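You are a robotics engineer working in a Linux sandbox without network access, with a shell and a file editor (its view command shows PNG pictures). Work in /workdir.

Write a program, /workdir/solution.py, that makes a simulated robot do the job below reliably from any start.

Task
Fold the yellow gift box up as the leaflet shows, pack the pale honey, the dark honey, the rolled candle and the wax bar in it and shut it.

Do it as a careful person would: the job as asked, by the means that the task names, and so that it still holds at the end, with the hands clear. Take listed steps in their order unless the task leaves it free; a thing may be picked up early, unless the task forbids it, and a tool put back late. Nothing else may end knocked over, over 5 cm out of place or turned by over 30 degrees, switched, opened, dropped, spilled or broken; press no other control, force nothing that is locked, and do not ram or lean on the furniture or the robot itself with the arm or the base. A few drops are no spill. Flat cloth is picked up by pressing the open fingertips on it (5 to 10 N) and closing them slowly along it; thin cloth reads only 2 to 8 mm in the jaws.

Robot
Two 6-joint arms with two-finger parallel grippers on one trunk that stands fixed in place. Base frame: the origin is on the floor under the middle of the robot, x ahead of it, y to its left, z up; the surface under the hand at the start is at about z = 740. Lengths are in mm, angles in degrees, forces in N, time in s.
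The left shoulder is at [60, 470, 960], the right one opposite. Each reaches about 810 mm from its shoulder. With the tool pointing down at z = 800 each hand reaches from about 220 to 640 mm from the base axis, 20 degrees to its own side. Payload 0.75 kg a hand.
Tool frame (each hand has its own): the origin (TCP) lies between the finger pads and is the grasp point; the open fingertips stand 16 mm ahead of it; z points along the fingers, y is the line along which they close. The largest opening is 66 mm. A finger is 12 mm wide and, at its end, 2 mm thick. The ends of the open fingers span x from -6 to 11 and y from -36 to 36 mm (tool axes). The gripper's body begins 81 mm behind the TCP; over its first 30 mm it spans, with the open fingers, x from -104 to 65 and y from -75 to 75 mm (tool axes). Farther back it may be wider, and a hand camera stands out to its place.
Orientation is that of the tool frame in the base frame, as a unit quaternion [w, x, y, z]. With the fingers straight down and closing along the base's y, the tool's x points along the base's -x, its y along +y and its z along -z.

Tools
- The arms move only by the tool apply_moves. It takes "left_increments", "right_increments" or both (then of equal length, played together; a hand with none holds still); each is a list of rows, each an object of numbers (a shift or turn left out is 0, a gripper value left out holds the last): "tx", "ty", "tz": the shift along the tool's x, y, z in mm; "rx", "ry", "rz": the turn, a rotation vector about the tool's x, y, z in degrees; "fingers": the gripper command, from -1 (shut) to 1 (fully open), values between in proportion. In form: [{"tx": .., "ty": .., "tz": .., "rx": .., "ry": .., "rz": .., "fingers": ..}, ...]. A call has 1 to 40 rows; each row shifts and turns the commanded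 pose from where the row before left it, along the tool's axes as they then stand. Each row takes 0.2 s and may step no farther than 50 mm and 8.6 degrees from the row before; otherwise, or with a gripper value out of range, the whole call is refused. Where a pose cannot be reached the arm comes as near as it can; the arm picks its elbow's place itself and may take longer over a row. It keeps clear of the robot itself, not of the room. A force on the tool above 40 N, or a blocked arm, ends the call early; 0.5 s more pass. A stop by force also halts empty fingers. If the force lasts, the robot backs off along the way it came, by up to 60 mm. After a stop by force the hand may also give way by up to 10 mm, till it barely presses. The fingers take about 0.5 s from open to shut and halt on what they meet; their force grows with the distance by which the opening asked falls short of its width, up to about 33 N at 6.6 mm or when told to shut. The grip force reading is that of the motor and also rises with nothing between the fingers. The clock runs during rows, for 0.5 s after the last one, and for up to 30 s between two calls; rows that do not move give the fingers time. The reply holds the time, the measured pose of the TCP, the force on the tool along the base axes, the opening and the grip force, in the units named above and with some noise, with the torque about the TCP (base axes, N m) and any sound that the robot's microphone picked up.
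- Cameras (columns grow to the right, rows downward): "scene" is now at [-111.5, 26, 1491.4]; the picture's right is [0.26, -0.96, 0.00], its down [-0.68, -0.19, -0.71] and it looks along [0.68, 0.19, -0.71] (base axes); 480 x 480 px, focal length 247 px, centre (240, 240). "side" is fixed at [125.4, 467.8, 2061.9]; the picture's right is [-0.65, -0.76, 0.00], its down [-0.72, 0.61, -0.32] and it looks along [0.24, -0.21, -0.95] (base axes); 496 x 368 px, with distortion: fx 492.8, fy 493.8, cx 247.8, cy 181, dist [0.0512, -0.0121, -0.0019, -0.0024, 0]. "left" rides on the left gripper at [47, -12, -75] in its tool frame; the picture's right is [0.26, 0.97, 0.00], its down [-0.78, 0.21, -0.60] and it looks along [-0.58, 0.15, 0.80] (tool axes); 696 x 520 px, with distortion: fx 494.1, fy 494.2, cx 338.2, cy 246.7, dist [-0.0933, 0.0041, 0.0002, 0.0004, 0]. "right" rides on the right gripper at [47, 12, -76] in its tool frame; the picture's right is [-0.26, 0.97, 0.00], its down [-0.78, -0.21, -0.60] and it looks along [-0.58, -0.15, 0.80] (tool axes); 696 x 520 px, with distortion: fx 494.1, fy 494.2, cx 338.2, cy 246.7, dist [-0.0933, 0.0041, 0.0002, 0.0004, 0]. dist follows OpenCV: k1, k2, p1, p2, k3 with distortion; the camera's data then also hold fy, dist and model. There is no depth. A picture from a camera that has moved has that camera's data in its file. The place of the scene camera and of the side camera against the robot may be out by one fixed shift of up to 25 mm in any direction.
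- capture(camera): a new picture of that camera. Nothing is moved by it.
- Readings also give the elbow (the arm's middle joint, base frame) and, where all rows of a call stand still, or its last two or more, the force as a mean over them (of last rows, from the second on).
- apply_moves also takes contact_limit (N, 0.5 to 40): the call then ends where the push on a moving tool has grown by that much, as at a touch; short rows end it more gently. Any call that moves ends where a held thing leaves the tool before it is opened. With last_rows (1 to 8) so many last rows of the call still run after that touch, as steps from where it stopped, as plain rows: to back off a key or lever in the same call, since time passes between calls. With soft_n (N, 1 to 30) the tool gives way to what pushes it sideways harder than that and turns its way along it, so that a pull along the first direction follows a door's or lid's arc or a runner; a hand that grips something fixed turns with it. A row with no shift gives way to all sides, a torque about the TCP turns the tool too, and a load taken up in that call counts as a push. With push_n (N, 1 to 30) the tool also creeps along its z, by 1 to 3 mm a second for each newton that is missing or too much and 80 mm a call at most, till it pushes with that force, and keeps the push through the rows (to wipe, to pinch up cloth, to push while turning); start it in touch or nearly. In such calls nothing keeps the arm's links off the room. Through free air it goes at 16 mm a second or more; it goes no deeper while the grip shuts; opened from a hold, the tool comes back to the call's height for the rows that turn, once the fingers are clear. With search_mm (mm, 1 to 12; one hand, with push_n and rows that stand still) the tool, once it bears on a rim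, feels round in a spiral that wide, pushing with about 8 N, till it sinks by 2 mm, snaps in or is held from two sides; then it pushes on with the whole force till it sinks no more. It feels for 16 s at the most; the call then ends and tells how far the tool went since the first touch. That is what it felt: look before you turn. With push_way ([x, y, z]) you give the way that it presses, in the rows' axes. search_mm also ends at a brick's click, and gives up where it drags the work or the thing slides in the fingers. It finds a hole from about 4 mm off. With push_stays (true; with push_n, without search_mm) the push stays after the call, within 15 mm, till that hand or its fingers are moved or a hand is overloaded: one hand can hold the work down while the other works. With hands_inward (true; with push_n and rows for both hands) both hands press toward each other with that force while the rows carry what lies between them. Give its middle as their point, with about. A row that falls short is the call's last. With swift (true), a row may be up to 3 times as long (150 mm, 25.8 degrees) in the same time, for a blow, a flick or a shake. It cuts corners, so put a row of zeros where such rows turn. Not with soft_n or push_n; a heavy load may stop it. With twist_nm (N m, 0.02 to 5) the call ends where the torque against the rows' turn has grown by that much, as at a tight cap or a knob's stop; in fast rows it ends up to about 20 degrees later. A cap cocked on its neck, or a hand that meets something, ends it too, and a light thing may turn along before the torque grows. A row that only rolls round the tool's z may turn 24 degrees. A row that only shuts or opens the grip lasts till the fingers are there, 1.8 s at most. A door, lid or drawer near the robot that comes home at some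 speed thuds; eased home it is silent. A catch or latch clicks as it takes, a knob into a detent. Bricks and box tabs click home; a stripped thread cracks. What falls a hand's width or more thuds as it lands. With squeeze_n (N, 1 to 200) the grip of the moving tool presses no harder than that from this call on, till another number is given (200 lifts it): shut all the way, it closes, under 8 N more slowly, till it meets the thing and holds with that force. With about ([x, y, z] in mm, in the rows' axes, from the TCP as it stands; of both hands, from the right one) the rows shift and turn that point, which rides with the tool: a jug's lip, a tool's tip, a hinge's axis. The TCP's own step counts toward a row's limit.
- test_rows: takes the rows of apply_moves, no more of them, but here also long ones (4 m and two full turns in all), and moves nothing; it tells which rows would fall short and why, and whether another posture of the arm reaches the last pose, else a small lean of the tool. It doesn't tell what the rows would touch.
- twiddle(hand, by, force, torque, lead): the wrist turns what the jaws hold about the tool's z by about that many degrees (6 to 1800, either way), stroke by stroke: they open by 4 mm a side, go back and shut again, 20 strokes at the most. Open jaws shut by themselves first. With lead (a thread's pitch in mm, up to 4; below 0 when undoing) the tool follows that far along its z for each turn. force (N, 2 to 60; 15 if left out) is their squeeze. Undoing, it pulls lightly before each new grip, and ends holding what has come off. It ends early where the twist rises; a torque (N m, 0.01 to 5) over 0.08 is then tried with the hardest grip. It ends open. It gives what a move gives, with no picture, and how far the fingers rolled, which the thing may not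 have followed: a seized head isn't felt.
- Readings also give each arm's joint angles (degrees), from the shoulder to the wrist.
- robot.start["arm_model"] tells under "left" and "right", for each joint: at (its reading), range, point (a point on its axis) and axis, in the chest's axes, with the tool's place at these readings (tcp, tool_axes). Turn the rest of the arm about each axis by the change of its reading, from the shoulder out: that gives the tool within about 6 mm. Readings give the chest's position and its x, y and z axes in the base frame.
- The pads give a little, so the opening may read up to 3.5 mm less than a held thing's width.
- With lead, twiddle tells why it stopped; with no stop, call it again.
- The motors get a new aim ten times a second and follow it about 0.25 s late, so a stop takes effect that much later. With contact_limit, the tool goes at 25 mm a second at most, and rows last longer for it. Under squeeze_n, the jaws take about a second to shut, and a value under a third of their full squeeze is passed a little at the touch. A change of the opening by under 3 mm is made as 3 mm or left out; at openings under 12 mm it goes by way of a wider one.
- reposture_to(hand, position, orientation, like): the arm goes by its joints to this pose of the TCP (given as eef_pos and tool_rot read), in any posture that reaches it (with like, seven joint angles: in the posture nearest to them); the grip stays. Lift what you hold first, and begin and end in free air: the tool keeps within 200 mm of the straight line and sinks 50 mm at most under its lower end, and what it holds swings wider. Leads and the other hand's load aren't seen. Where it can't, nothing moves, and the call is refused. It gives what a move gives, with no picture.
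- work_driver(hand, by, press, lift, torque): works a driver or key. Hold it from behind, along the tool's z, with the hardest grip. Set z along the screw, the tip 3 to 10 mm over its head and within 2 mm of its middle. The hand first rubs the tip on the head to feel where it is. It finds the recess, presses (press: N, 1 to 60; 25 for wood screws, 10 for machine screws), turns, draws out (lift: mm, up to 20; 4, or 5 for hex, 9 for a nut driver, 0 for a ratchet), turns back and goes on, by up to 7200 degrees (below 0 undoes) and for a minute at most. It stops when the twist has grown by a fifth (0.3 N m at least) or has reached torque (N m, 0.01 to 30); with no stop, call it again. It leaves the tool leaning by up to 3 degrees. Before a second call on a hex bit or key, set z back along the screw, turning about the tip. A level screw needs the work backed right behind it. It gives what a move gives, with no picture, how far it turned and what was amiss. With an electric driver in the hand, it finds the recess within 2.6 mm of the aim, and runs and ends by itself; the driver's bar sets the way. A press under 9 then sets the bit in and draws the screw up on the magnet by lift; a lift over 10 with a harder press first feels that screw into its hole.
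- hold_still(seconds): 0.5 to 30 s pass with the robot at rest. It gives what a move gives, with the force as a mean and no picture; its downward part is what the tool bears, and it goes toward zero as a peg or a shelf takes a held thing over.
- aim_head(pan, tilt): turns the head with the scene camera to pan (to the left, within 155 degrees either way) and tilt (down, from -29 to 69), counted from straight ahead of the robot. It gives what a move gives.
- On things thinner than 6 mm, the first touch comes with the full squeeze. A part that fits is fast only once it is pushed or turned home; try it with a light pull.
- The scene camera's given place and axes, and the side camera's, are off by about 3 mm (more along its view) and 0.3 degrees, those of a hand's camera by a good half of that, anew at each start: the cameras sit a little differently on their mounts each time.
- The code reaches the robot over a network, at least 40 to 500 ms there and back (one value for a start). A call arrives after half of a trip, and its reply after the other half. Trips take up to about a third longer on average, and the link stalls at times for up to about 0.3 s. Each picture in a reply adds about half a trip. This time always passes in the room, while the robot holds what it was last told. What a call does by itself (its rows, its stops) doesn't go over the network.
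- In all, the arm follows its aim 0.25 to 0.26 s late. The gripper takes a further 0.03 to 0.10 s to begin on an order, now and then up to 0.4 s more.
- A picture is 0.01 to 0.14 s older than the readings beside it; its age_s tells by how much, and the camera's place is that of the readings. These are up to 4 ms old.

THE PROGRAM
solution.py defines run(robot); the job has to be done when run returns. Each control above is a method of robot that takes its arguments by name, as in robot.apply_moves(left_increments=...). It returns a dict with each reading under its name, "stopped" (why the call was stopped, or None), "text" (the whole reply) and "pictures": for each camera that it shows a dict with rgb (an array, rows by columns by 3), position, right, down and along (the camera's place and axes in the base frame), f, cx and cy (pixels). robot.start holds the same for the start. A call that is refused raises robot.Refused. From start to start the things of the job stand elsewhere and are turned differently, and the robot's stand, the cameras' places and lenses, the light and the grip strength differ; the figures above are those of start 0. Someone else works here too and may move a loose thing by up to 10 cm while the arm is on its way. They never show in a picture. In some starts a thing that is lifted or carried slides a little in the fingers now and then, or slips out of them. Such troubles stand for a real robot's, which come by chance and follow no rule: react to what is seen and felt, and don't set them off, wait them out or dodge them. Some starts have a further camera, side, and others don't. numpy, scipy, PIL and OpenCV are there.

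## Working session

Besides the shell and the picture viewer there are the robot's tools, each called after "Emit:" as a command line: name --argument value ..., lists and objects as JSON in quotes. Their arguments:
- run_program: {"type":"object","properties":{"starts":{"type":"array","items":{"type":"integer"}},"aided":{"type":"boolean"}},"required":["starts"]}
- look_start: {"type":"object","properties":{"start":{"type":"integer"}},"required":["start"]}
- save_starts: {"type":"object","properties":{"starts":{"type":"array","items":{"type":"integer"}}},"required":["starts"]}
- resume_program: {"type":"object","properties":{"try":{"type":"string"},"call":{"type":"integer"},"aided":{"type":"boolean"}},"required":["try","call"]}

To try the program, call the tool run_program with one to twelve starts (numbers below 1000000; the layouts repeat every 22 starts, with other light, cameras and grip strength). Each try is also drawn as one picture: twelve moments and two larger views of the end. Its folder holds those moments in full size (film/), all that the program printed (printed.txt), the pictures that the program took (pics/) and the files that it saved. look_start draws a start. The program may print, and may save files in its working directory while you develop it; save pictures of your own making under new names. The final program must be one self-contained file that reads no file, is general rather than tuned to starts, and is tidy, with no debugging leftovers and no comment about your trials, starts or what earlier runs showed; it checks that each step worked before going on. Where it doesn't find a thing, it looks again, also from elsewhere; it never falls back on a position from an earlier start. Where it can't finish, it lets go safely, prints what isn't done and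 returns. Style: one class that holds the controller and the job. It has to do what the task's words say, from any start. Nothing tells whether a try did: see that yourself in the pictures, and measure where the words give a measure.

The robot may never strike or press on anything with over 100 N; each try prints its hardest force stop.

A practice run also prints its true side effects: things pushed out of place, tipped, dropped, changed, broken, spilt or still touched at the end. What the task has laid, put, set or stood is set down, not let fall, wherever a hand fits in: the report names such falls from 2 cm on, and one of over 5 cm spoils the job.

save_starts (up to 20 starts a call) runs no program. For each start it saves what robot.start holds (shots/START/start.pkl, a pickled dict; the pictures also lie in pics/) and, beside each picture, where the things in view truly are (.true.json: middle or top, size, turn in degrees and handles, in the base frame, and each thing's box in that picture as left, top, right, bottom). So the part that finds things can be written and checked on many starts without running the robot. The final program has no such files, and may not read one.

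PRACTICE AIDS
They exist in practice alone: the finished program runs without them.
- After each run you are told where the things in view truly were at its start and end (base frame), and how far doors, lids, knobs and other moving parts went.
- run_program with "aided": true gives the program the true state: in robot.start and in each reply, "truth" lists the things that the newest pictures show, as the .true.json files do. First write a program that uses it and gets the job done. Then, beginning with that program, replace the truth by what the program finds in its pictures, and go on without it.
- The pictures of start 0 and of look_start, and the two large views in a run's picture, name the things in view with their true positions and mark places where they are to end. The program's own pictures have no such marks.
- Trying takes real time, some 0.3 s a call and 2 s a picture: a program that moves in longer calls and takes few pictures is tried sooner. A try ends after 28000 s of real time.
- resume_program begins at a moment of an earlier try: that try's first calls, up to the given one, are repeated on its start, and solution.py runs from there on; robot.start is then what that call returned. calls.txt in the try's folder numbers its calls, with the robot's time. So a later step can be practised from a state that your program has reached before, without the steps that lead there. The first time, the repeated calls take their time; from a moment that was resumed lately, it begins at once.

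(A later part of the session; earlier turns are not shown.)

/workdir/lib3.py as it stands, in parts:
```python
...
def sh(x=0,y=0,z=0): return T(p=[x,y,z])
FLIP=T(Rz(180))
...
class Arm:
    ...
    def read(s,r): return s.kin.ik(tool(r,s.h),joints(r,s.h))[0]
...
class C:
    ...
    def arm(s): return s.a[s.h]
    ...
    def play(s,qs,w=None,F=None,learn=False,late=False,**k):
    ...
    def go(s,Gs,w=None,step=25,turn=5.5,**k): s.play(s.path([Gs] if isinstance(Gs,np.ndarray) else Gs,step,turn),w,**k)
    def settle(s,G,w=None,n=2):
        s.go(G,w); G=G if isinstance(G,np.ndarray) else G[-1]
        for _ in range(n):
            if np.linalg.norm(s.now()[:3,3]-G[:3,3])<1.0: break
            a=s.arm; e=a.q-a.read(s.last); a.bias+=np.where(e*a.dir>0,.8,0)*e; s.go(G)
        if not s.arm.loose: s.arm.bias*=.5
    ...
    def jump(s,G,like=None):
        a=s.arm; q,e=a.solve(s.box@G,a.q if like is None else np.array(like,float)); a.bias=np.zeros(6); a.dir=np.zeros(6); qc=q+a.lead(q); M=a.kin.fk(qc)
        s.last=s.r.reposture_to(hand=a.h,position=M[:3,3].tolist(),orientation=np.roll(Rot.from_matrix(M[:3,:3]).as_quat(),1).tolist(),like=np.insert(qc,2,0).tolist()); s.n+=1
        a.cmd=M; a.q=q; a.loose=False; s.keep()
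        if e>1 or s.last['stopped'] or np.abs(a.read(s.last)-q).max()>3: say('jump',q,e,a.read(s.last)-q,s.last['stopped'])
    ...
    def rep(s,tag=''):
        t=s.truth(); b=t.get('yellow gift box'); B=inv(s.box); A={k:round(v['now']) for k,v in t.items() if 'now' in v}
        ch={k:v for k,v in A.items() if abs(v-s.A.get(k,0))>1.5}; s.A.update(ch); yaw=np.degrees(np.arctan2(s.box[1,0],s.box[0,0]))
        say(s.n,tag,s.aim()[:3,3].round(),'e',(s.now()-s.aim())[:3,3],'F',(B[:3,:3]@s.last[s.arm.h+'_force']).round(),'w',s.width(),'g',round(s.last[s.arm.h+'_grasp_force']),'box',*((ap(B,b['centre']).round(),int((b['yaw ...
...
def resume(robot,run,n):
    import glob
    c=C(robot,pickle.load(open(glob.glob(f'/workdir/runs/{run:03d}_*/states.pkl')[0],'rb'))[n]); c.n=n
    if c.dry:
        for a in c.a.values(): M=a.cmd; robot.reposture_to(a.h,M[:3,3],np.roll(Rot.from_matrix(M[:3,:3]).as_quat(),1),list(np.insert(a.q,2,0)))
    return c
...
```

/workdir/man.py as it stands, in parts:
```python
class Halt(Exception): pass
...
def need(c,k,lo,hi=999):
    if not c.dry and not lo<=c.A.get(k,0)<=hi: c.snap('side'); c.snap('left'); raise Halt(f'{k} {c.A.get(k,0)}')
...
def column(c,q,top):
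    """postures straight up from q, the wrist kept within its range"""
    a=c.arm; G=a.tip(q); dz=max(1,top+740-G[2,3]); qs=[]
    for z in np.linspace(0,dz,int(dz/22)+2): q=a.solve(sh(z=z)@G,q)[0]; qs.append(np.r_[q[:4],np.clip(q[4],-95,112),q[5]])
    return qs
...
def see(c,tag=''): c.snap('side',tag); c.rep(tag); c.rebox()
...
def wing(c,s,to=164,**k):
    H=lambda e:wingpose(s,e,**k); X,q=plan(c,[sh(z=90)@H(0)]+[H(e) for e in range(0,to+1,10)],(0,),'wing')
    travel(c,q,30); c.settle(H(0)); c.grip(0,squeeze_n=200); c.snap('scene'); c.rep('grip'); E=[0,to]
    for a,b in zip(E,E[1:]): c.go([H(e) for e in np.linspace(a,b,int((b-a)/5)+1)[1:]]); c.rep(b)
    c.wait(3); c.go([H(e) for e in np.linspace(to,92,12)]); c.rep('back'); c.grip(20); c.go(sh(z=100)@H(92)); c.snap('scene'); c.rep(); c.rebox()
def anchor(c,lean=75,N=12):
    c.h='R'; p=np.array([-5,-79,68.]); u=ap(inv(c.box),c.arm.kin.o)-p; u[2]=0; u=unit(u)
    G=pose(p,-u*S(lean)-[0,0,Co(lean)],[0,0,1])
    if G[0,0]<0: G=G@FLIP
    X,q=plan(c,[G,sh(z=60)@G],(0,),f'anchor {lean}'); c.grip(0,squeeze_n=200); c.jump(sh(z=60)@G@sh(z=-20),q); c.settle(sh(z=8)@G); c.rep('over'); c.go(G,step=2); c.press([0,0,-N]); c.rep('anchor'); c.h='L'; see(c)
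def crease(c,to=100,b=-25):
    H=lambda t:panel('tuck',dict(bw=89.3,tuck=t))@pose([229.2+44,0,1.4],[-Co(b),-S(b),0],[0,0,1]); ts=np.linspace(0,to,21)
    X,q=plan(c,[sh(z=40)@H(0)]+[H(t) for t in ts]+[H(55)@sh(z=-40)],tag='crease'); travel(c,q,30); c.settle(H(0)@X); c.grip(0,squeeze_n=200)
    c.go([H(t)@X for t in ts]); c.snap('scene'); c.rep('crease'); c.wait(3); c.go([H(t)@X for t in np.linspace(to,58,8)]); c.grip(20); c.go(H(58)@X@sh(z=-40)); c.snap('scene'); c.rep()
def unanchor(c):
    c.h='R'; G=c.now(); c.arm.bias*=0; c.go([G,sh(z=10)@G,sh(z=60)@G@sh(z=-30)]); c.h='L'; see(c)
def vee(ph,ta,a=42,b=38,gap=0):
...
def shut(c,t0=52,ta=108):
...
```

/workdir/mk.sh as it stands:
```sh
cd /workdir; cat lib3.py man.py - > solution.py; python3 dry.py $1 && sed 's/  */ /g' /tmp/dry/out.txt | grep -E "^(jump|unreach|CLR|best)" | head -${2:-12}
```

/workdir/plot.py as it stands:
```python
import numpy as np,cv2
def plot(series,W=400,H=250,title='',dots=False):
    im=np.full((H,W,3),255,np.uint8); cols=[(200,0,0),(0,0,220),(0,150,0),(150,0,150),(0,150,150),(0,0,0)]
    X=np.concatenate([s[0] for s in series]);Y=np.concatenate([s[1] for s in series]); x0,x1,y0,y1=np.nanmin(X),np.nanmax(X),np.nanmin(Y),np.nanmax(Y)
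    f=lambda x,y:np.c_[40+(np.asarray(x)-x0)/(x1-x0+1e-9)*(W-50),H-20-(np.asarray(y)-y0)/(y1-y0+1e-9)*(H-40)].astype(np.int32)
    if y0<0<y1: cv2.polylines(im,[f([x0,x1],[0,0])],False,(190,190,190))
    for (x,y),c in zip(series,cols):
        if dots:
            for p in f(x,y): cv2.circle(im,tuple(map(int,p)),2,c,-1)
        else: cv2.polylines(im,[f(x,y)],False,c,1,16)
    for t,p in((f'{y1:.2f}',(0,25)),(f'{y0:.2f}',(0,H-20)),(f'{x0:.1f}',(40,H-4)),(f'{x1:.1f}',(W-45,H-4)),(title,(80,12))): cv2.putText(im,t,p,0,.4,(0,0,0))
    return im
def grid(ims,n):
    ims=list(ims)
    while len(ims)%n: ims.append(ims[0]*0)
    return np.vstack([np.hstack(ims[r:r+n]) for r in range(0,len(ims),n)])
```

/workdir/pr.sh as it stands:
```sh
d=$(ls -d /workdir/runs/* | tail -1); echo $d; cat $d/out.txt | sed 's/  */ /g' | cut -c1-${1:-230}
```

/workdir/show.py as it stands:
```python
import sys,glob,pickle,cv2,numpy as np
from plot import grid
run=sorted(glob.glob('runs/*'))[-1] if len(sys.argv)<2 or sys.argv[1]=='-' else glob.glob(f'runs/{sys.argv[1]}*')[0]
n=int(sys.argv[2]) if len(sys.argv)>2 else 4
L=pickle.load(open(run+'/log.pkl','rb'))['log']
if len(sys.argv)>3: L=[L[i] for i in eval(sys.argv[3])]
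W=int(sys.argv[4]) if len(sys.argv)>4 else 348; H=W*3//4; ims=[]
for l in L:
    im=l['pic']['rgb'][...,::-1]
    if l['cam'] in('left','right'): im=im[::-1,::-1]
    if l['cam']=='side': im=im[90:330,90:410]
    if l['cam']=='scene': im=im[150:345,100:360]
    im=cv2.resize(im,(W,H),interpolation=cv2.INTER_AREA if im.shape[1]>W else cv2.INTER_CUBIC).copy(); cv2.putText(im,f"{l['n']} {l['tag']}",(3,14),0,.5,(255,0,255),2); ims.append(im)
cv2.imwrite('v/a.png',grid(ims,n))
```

Emit:
resume_program --try "091_start0" --call 428 --aided true

```text
start 0: the program ran to its end; ended at 1029 s after 24 calls; force stops 0; side effects: none; picture: runs/092_start0/film.png
truly, at the start (base frame, mm): yellow gift box middle [401.0, 294.0, 741.0], turned -104.0 degrees; pale honey middle [479.0, -148.0, 767.0], turned 146.0 degrees; yellow gift box inside top [405.0, 293.0, 743.0], turned -104.0 degrees; dark honey middle [413.0, -103.0, 767.0], turned 146.0 degrees; rolled candle middle [536.0, -65.0, 765.0], turned 146.0 degrees; wax bar middle [469.0, -20.0, 758.0], turned -124.0 degrees; yellow gift box right outer wall middle [370.0, 173.0, 741.0], turned to -0.0 degrees (shut 90.0, open 0.0); yellow gift box right front ear middle [288.0, 204.0, 741.0], turned to -0.0 degrees (shut 90.0, open 0.0); honey gift fittings board middle [474.0, -84.0, 744.0], turned 146.0 degrees; yellow gift box right wall top middle [361.0, 139.0, 741.0], turned to 0.0 degrees (shut 90.0, open 0.0); yellow gift box front wall middle [316.0, 316.0, 741.0], turned to 0.0 degrees (shut 90.0, open 0.0); yellow gift box right back ear middle [456.0, 161.0, 741.0], turned to 0.0 degrees (shut 90.0, open 0.0); yellow gift box right inner wall middle [353.0, 106.0, 741.0], turned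 to 0.0 degrees (shut 90.0, open 0.0); yellow gift box back wall middle [486.0, 272.0, 741.0], turned to -0.0 degrees (shut 90.0, open 0.0); yellow gift box left front ear middle [345.0, 427.0, 741.0], turned to -0.0 degrees (shut 90.0, open 0.0); yellow gift box left outer wall middle [432.0, 415.0, 741.0], turned to -0.0 degrees (shut 90.0, open 0.0)
truly, at the end (base frame, mm): yellow gift box middle [436.0, 297.0, 741.0], turned -160.0 degrees; pale honey middle [414.0, 253.0, 762.0], turned -177.0 degrees; yellow gift box inside top [438.0, 294.0, 743.0], turned -160.0 degrees; dark honey middle [464.0, 275.0, 762.0], turned 146.0 degrees; rolled candle middle [418.0, 297.0, 760.0], turned -171.0 degrees; wax bar middle [482.0, 313.0, 753.0], turned -62.0 degrees; yellow gift box right lid wing middle [360.0, 228.0, 860.0], turned to 55.0 degrees (shut 90.0, open 0.0); yellow gift box right wall top middle [351.0, 266.0, 805.0], turned to 85.6 degrees (shut 90.0, open 0.0); yellow gift box right outer wall middle [348.0, 265.0, 773.0], turned to 89.6 degrees (shut 90.0, open 0.0); yellow gift box tuck flap middle [457.0, 241.0, 942.0], turned to -1.4 degrees (shut 90.0, open 0.0); yellow gift box lid middle [456.0, 243.0, 859.0], turned to -1.2 degrees (shut 90.0, open 0.0); yellow gift box back wall middle [456.0, 244.0, 773.0], turned to 89.9 degrees (shut 90.0, open 0.0); yellow gift box front wall middle [417.0, 351.0, 773.0], turned to 89.5 degrees (shut 90.0, open 0.0); yellow gift box left wall top middle [521.0, 328.0, 805.0], turned to 80.4 degrees (shut 90.0, open 0.0); yellow gift box left back ear middle [532.0, 299.0, 772.0], turned to 89.5 degrees (shut 90.0, open 0.0); yellow gift box left inner wall middle [517.0, 327.0, 775.0], turned to 98.9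 degrees (shut 90.0, open 0.0)
truly, parts that move: yellow gift box right outer wall turns from 90 (shut) to 0 (open) degrees: -0 at the start, -0 to 89.6 on the way, 89.6 at the end; yellow gift box right front ear turns from 90 (shut) to 0 (open) degrees: -0 at the start, -0 to -0 on the way, -0 at the end; yellow gift box right wall top turns from 90 (shut) to 0 (open) degrees: 0 at the start, 0 to 85.6 on the way, 85.6 at the end; yellow gift box front wall turns from 90 (shut) to 0 (open) degrees: 0 at the start, 0 to 89.6 on the way, 89.5 at the end; yellow gift box right back ear turns from 90 (shut) to 0 (open) degrees: 0 at the start, 0 to 0 on the way, 0 at the end; yellow gift box right inner wall turns from 90 (shut) to 0 (open) degrees: 0 at the start, 0 to 93.7 on the way, 93.7 at the end; yellow gift box back wall turns from 90 (shut) to 0 (open) degrees: -0 at the start, -0 to 90.7 on the way, 89.9 at the end; yellow gift box left front ear turns from 90 (shut) to 0 (open) degrees: -0 at the start, -0 to -0 on the way, -0 at the end
```

```bash
cd /workdir && ./pr.sh 150 | grep -v ^best; python3 show.py - 4 "[-5,-3,-2,-1]" 400
```

```text
/workdir/runs/092_start0
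430 STOP can: row 3 (row 3: the arm would meet the robot's body; short by 9.0 mm and 0.0 degrees)
right joints allow a
431 STOP can: row 1 (row 1: the arm would meet the robot's body; short by 13.0 mm and 1.0 degrees)
right joints allow 
432 STOP can: row 1 (row 1: the arm would meet the robot's body; short by 9.0 mm and 0.0 degrees)
right joints allow a
432 over [ -6. -81. 84.] e [0. 0. 0.] F [ 1. -10. 5.] w 0.0 g 25 box [-12. 31. 1.] -4 0 
434 STOP can: row 1 (row 1: the arm would meet the robot's body; short by 14.0 mm and 1.0 degrees)
right joints allow 
434 anchor [ -6. -81. 84.] e [0. 0. 0.] F [ 1. -10. 5.] w 0.0 g 24 box [-12. 31. 1.] -4 0 
435 [-59. -1. 101.] e [1.8 1.6 1.1] F [ 1. -1. -6.] w 29.9 g 0 box [-12. 31. 1.] -4 0 
443 grip [ 58. -130. 140.] e [ 0.6 -0. 0.3] F [-6. 3. 0.] w 1.8 g 33 box [-0. 0. 1.] 0 0 
444 164 [ 45. -36. 141.] e [ 0.4 -0.7 1.3] F [-7. -2. 1.] w 1.8 g 33 box [66. 18. 1.] -39 0 rlw=124
446 back [ 10. -80. 141.] e [1.2 0.1 1.1] F [-6. 2. 1.] w 2.0 g 33 box [67. 18. 2.] -40 0 rlw=52
449 [ 10. -80. 241.] e [ 0.5 -0.8 0.6] F [ 2. 1. -5.] w 19.8 g 0 box [67. 18. 1.] -40 0 rlw=55
HALT rlw 55
```

View /workdir/v/a.png

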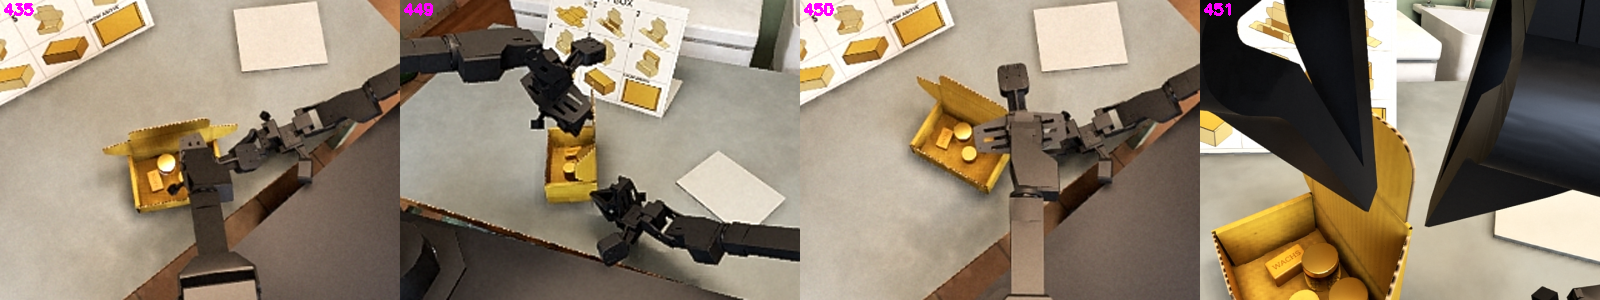

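```bash
cd /workdir && python3 - <<'E'
s=open('man.py').read()
s=s.replace("if G[0,0]<0: G=G@FLIP","if G[0,0]>0: G=G@FLIP").replace("c.jump(sh(z=60)@G@sh(z=-20),q); c.settle(sh(z=8)@G)","c.jump(sh(z=50)@G@sh(z=-90),q); c.settle([sh(z=5)@G@sh(z=-70),sh(z=8)@G])").replace("c.go([G,sh(z=10)@G,sh(z=60)@G@sh(z=-30)])","c.go([G,sh(z=10)@G,sh(z=10)@G@sh(z=-70),sh(z=60)@G@sh(z=-120)])")
s=s.replace("    c.h='R'; p=np.array([-5,-79","    c.play(column(c,c.arm.q,255)); c.h='R'; p=np.array([-5,-79").replace("c.rep('anchor'); c.h='L'; see(c)","c.rep('anchor'); c.h='L'; see(c)\n    if c.a['R'].loose: raise Halt('anchor')")
open('man.py','w').write(s)
E
./mk.sh <<'E'
def job(robot):
    c=resume(robot,91,427); anchor(c); wing(c,-1); need(c,'rlw',87); wing(c,1); crease(c,b=25); unanchor(c); shut(c,c.A.get('tuck',0) if not c.dry else 52)
E
```

```text
dry ok 76
best anchor 75 9 0 [ 69. 61. 68. -3. -25. 90.]
best wing 32 0 [ 55. 24. 72. -15. 92. 121.]
best wing 38 0 [ 5. 17. 83. 17. 86. -110.]
best crease 21 0 [18. 12. 87. 25. 84. 81.]
best shut 11 1 [ 29. 40. 58. 2. 113. 96.]
```

Emit:
resume_program --try "091_start0" --call 428 --aided true

```text
start 0: the program ran to its end; ended at 1029 s after 25 calls; force stops 0; side effects: none; picture: runs/093_start0/film.png
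truly, at the start (base frame, mm): yellow gift box middle [401.0, 294.0, 741.0], turned -104.0 degrees; pale honey middle [479.0, -148.0, 767.0], turned 146.0 degrees; yellow gift box inside top [405.0, 293.0, 743.0], turned -104.0 degrees; dark honey middle [413.0, -103.0, 767.0], turned 146.0 degrees; rolled candle middle [536.0, -65.0, 765.0], turned 146.0 degrees; wax bar middle [469.0, -20.0, 758.0], turned -124.0 degrees; yellow gift box right outer wall middle [370.0, 173.0, 741.0], turned to -0.0 degrees (shut 90.0, open 0.0); yellow gift box right front ear middle [288.0, 204.0, 741.0], turned to -0.0 degrees (shut 90.0, open 0.0); honey gift fittings board middle [474.0, -84.0, 744.0], turned 146.0 degrees; yellow gift box right wall top middle [361.0, 139.0, 741.0], turned to 0.0 degrees (shut 90.0, open 0.0); yellow gift box front wall middle [316.0, 316.0, 741.0], turned to 0.0 degrees (shut 90.0, open 0.0); yellow gift box right back ear middle [456.0, 161.0, 741.0], turned to 0.0 degrees (shut 90.0, open 0.0); yellow gift box right inner wall middle [353.0, 106.0, 741.0], turned to 0.0 degrees (shut 90.0, open 0.0); yellow gift box back wall middle [486.0, 272.0, 741.0], turned to -0.0 degrees (shut 90.0, open 0.0); yellow gift box left front ear middle [345.0, 427.0, 741.0], turned to -0.0 degrees (shut 90.0, open 0.0); yellow gift box left outer wall middle [432.0, 415.0, 741.0], turned to -0.0 degrees (shut 90.0, open 0.0)
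truly, at the end (base frame, mm): yellow gift box middle [404.0, 283.0, 741.0], turned -138.0 degrees; pale honey middle [400.0, 234.0, 762.0], turned -155.0 degrees; yellow gift box inside top [406.0, 280.0, 743.0], turned -138.0 degrees; dark honey middle [436.0, 275.0, 762.0], turned 170.0 degrees; rolled candle middle [386.0, 276.0, 760.0], turned -148.0 degrees; wax bar middle [438.0, 316.0, 753.0], turned -39.0 degrees; yellow gift box right wall top middle [337.0, 222.0, 805.0], turned to 85.7 degrees (shut 90.0, open 0.0); yellow gift box right outer wall middle [334.0, 220.0, 773.0], turned to 89.6 degrees (shut 90.0, open 0.0); yellow gift box right inner wall middle [340.0, 225.0, 774.0], turned to 93.7 degrees (shut 90.0, open 0.0); yellow gift box right lid wing middle [361.0, 196.0, 860.0], turned to 69.0 degrees (shut 90.0, open 0.0); yellow gift box tuck flap middle [444.0, 239.0, 942.0], turned to -0.3 degrees (shut 90.0, open 0.0); yellow gift box back wall middle [442.0, 241.0, 773.0], turned to 89.9 degrees (shut 90.0, open 0.0); yellow gift box front wall middle [365.0, 325.0, 773.0], turned to 89.5 degrees (shut 90.0, open 0.0); yellow gift box lid middle [442.0, 240.0, 859.0], turned to -1.0 degrees (shut 90.0, open 0.0); yellow gift box left inner wall middle [467.0, 341.0, 775.0], turned to 98.9 degrees (shut 90.0, open 0.0); yellow gift box left wall top middle [470.0, 344.0, 805.0], turned to 80.3 degrees (shut 90.0, open 0.0)
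truly, parts that move: yellow gift box right outer wall turns from 90 (shut) to 0 (open) degrees: -0 at the start, -0 to 89.6 on the way, 89.6 at the end; yellow gift box right front ear turns from 90 (shut) to 0 (open) degrees: -0 at the start, -0 to 89.5 on the way, 89.5 at the end; yellow gift box right wall top turns from 90 (shut) to 0 (open) degrees: 0 at the start, 0 to 85.7 on the way, 85.7 at the end; yellow gift box front wall turns from 90 (shut) to 0 (open) degrees: 0 at the start, 0 to 89.5 on the way, 89.5 at the end; yellow gift box right back ear turns from 90 (shut) to 0 (open) degrees: 0 at the start, 0 to 0 on the way, 0 at the end; yellow gift box right inner wall turns from 90 (shut) to 0 (open) degrees: 0 at the start, 0 to 93.7 on the way, 93.7 at the end; yellow gift box back wall turns from 90 (shut) to 0 (open) degrees: -0 at the start, -0 to 90.2 on the way, 89.9 at the end; yellow gift box left front ear turns from 90 (shut) to 0 (open) degrees: -0 at the start, -0 to -0 on the way, -0 at the end
```

```bash
cd /workdir && ./pr.sh 150 | grep -v ^best; python3 show.py - 4 "[-5,-3,-2,-1]" 400
```

```text
/workdir/runs/093_start0
433 over [ -5. -79. 76.] e [-0.8 1.1 0.6] F [-0. 13. -7.] w 0.0 g 25 box [-0. 0. 1.] 0 0 
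435 anchor [ -5. -79. 68.] e [-1. 0.9 0.2] F [-0. 9. 7.] w 0.0 g 25 box [-0. 0. 2.] 0 0 
436 [-59. -1. 255.] e [ 1.6 -0.1 0.1] F [ 2. -1. -4.] w 29.9 g 0 box [-0. 0. 2.] 0 0 
444 grip [ 58. -130. 140.] e [-0.2 0.4 -0.2] F [10. -6. 1.] w 1.8 g 33 box [-0. 0. 1.] 0 0 
445 164 [ 45. -36. 141.] e [-0.4 -2.3 1.2] F [-7. -1. 2.] w 2.0 g 33 box [34. 16. 2.] -23 0 rlw=140 lid=-3 tuck=-7
447 back [ 10. -80. 141.] e [ 1. -0.1 1.5] F [-6. 4. 1.] w 2.0 g 33 box [33. 18. 2.] -23 1 rlw=69 tuck=0
450 [ 10. -80. 241.] e [-0.6 -0.9 0.2] F [ 0. -0. -5.] w 19.8 g 0 box [33. 18. 1.] -23 0 lid=-1
HALT rlw 69
```

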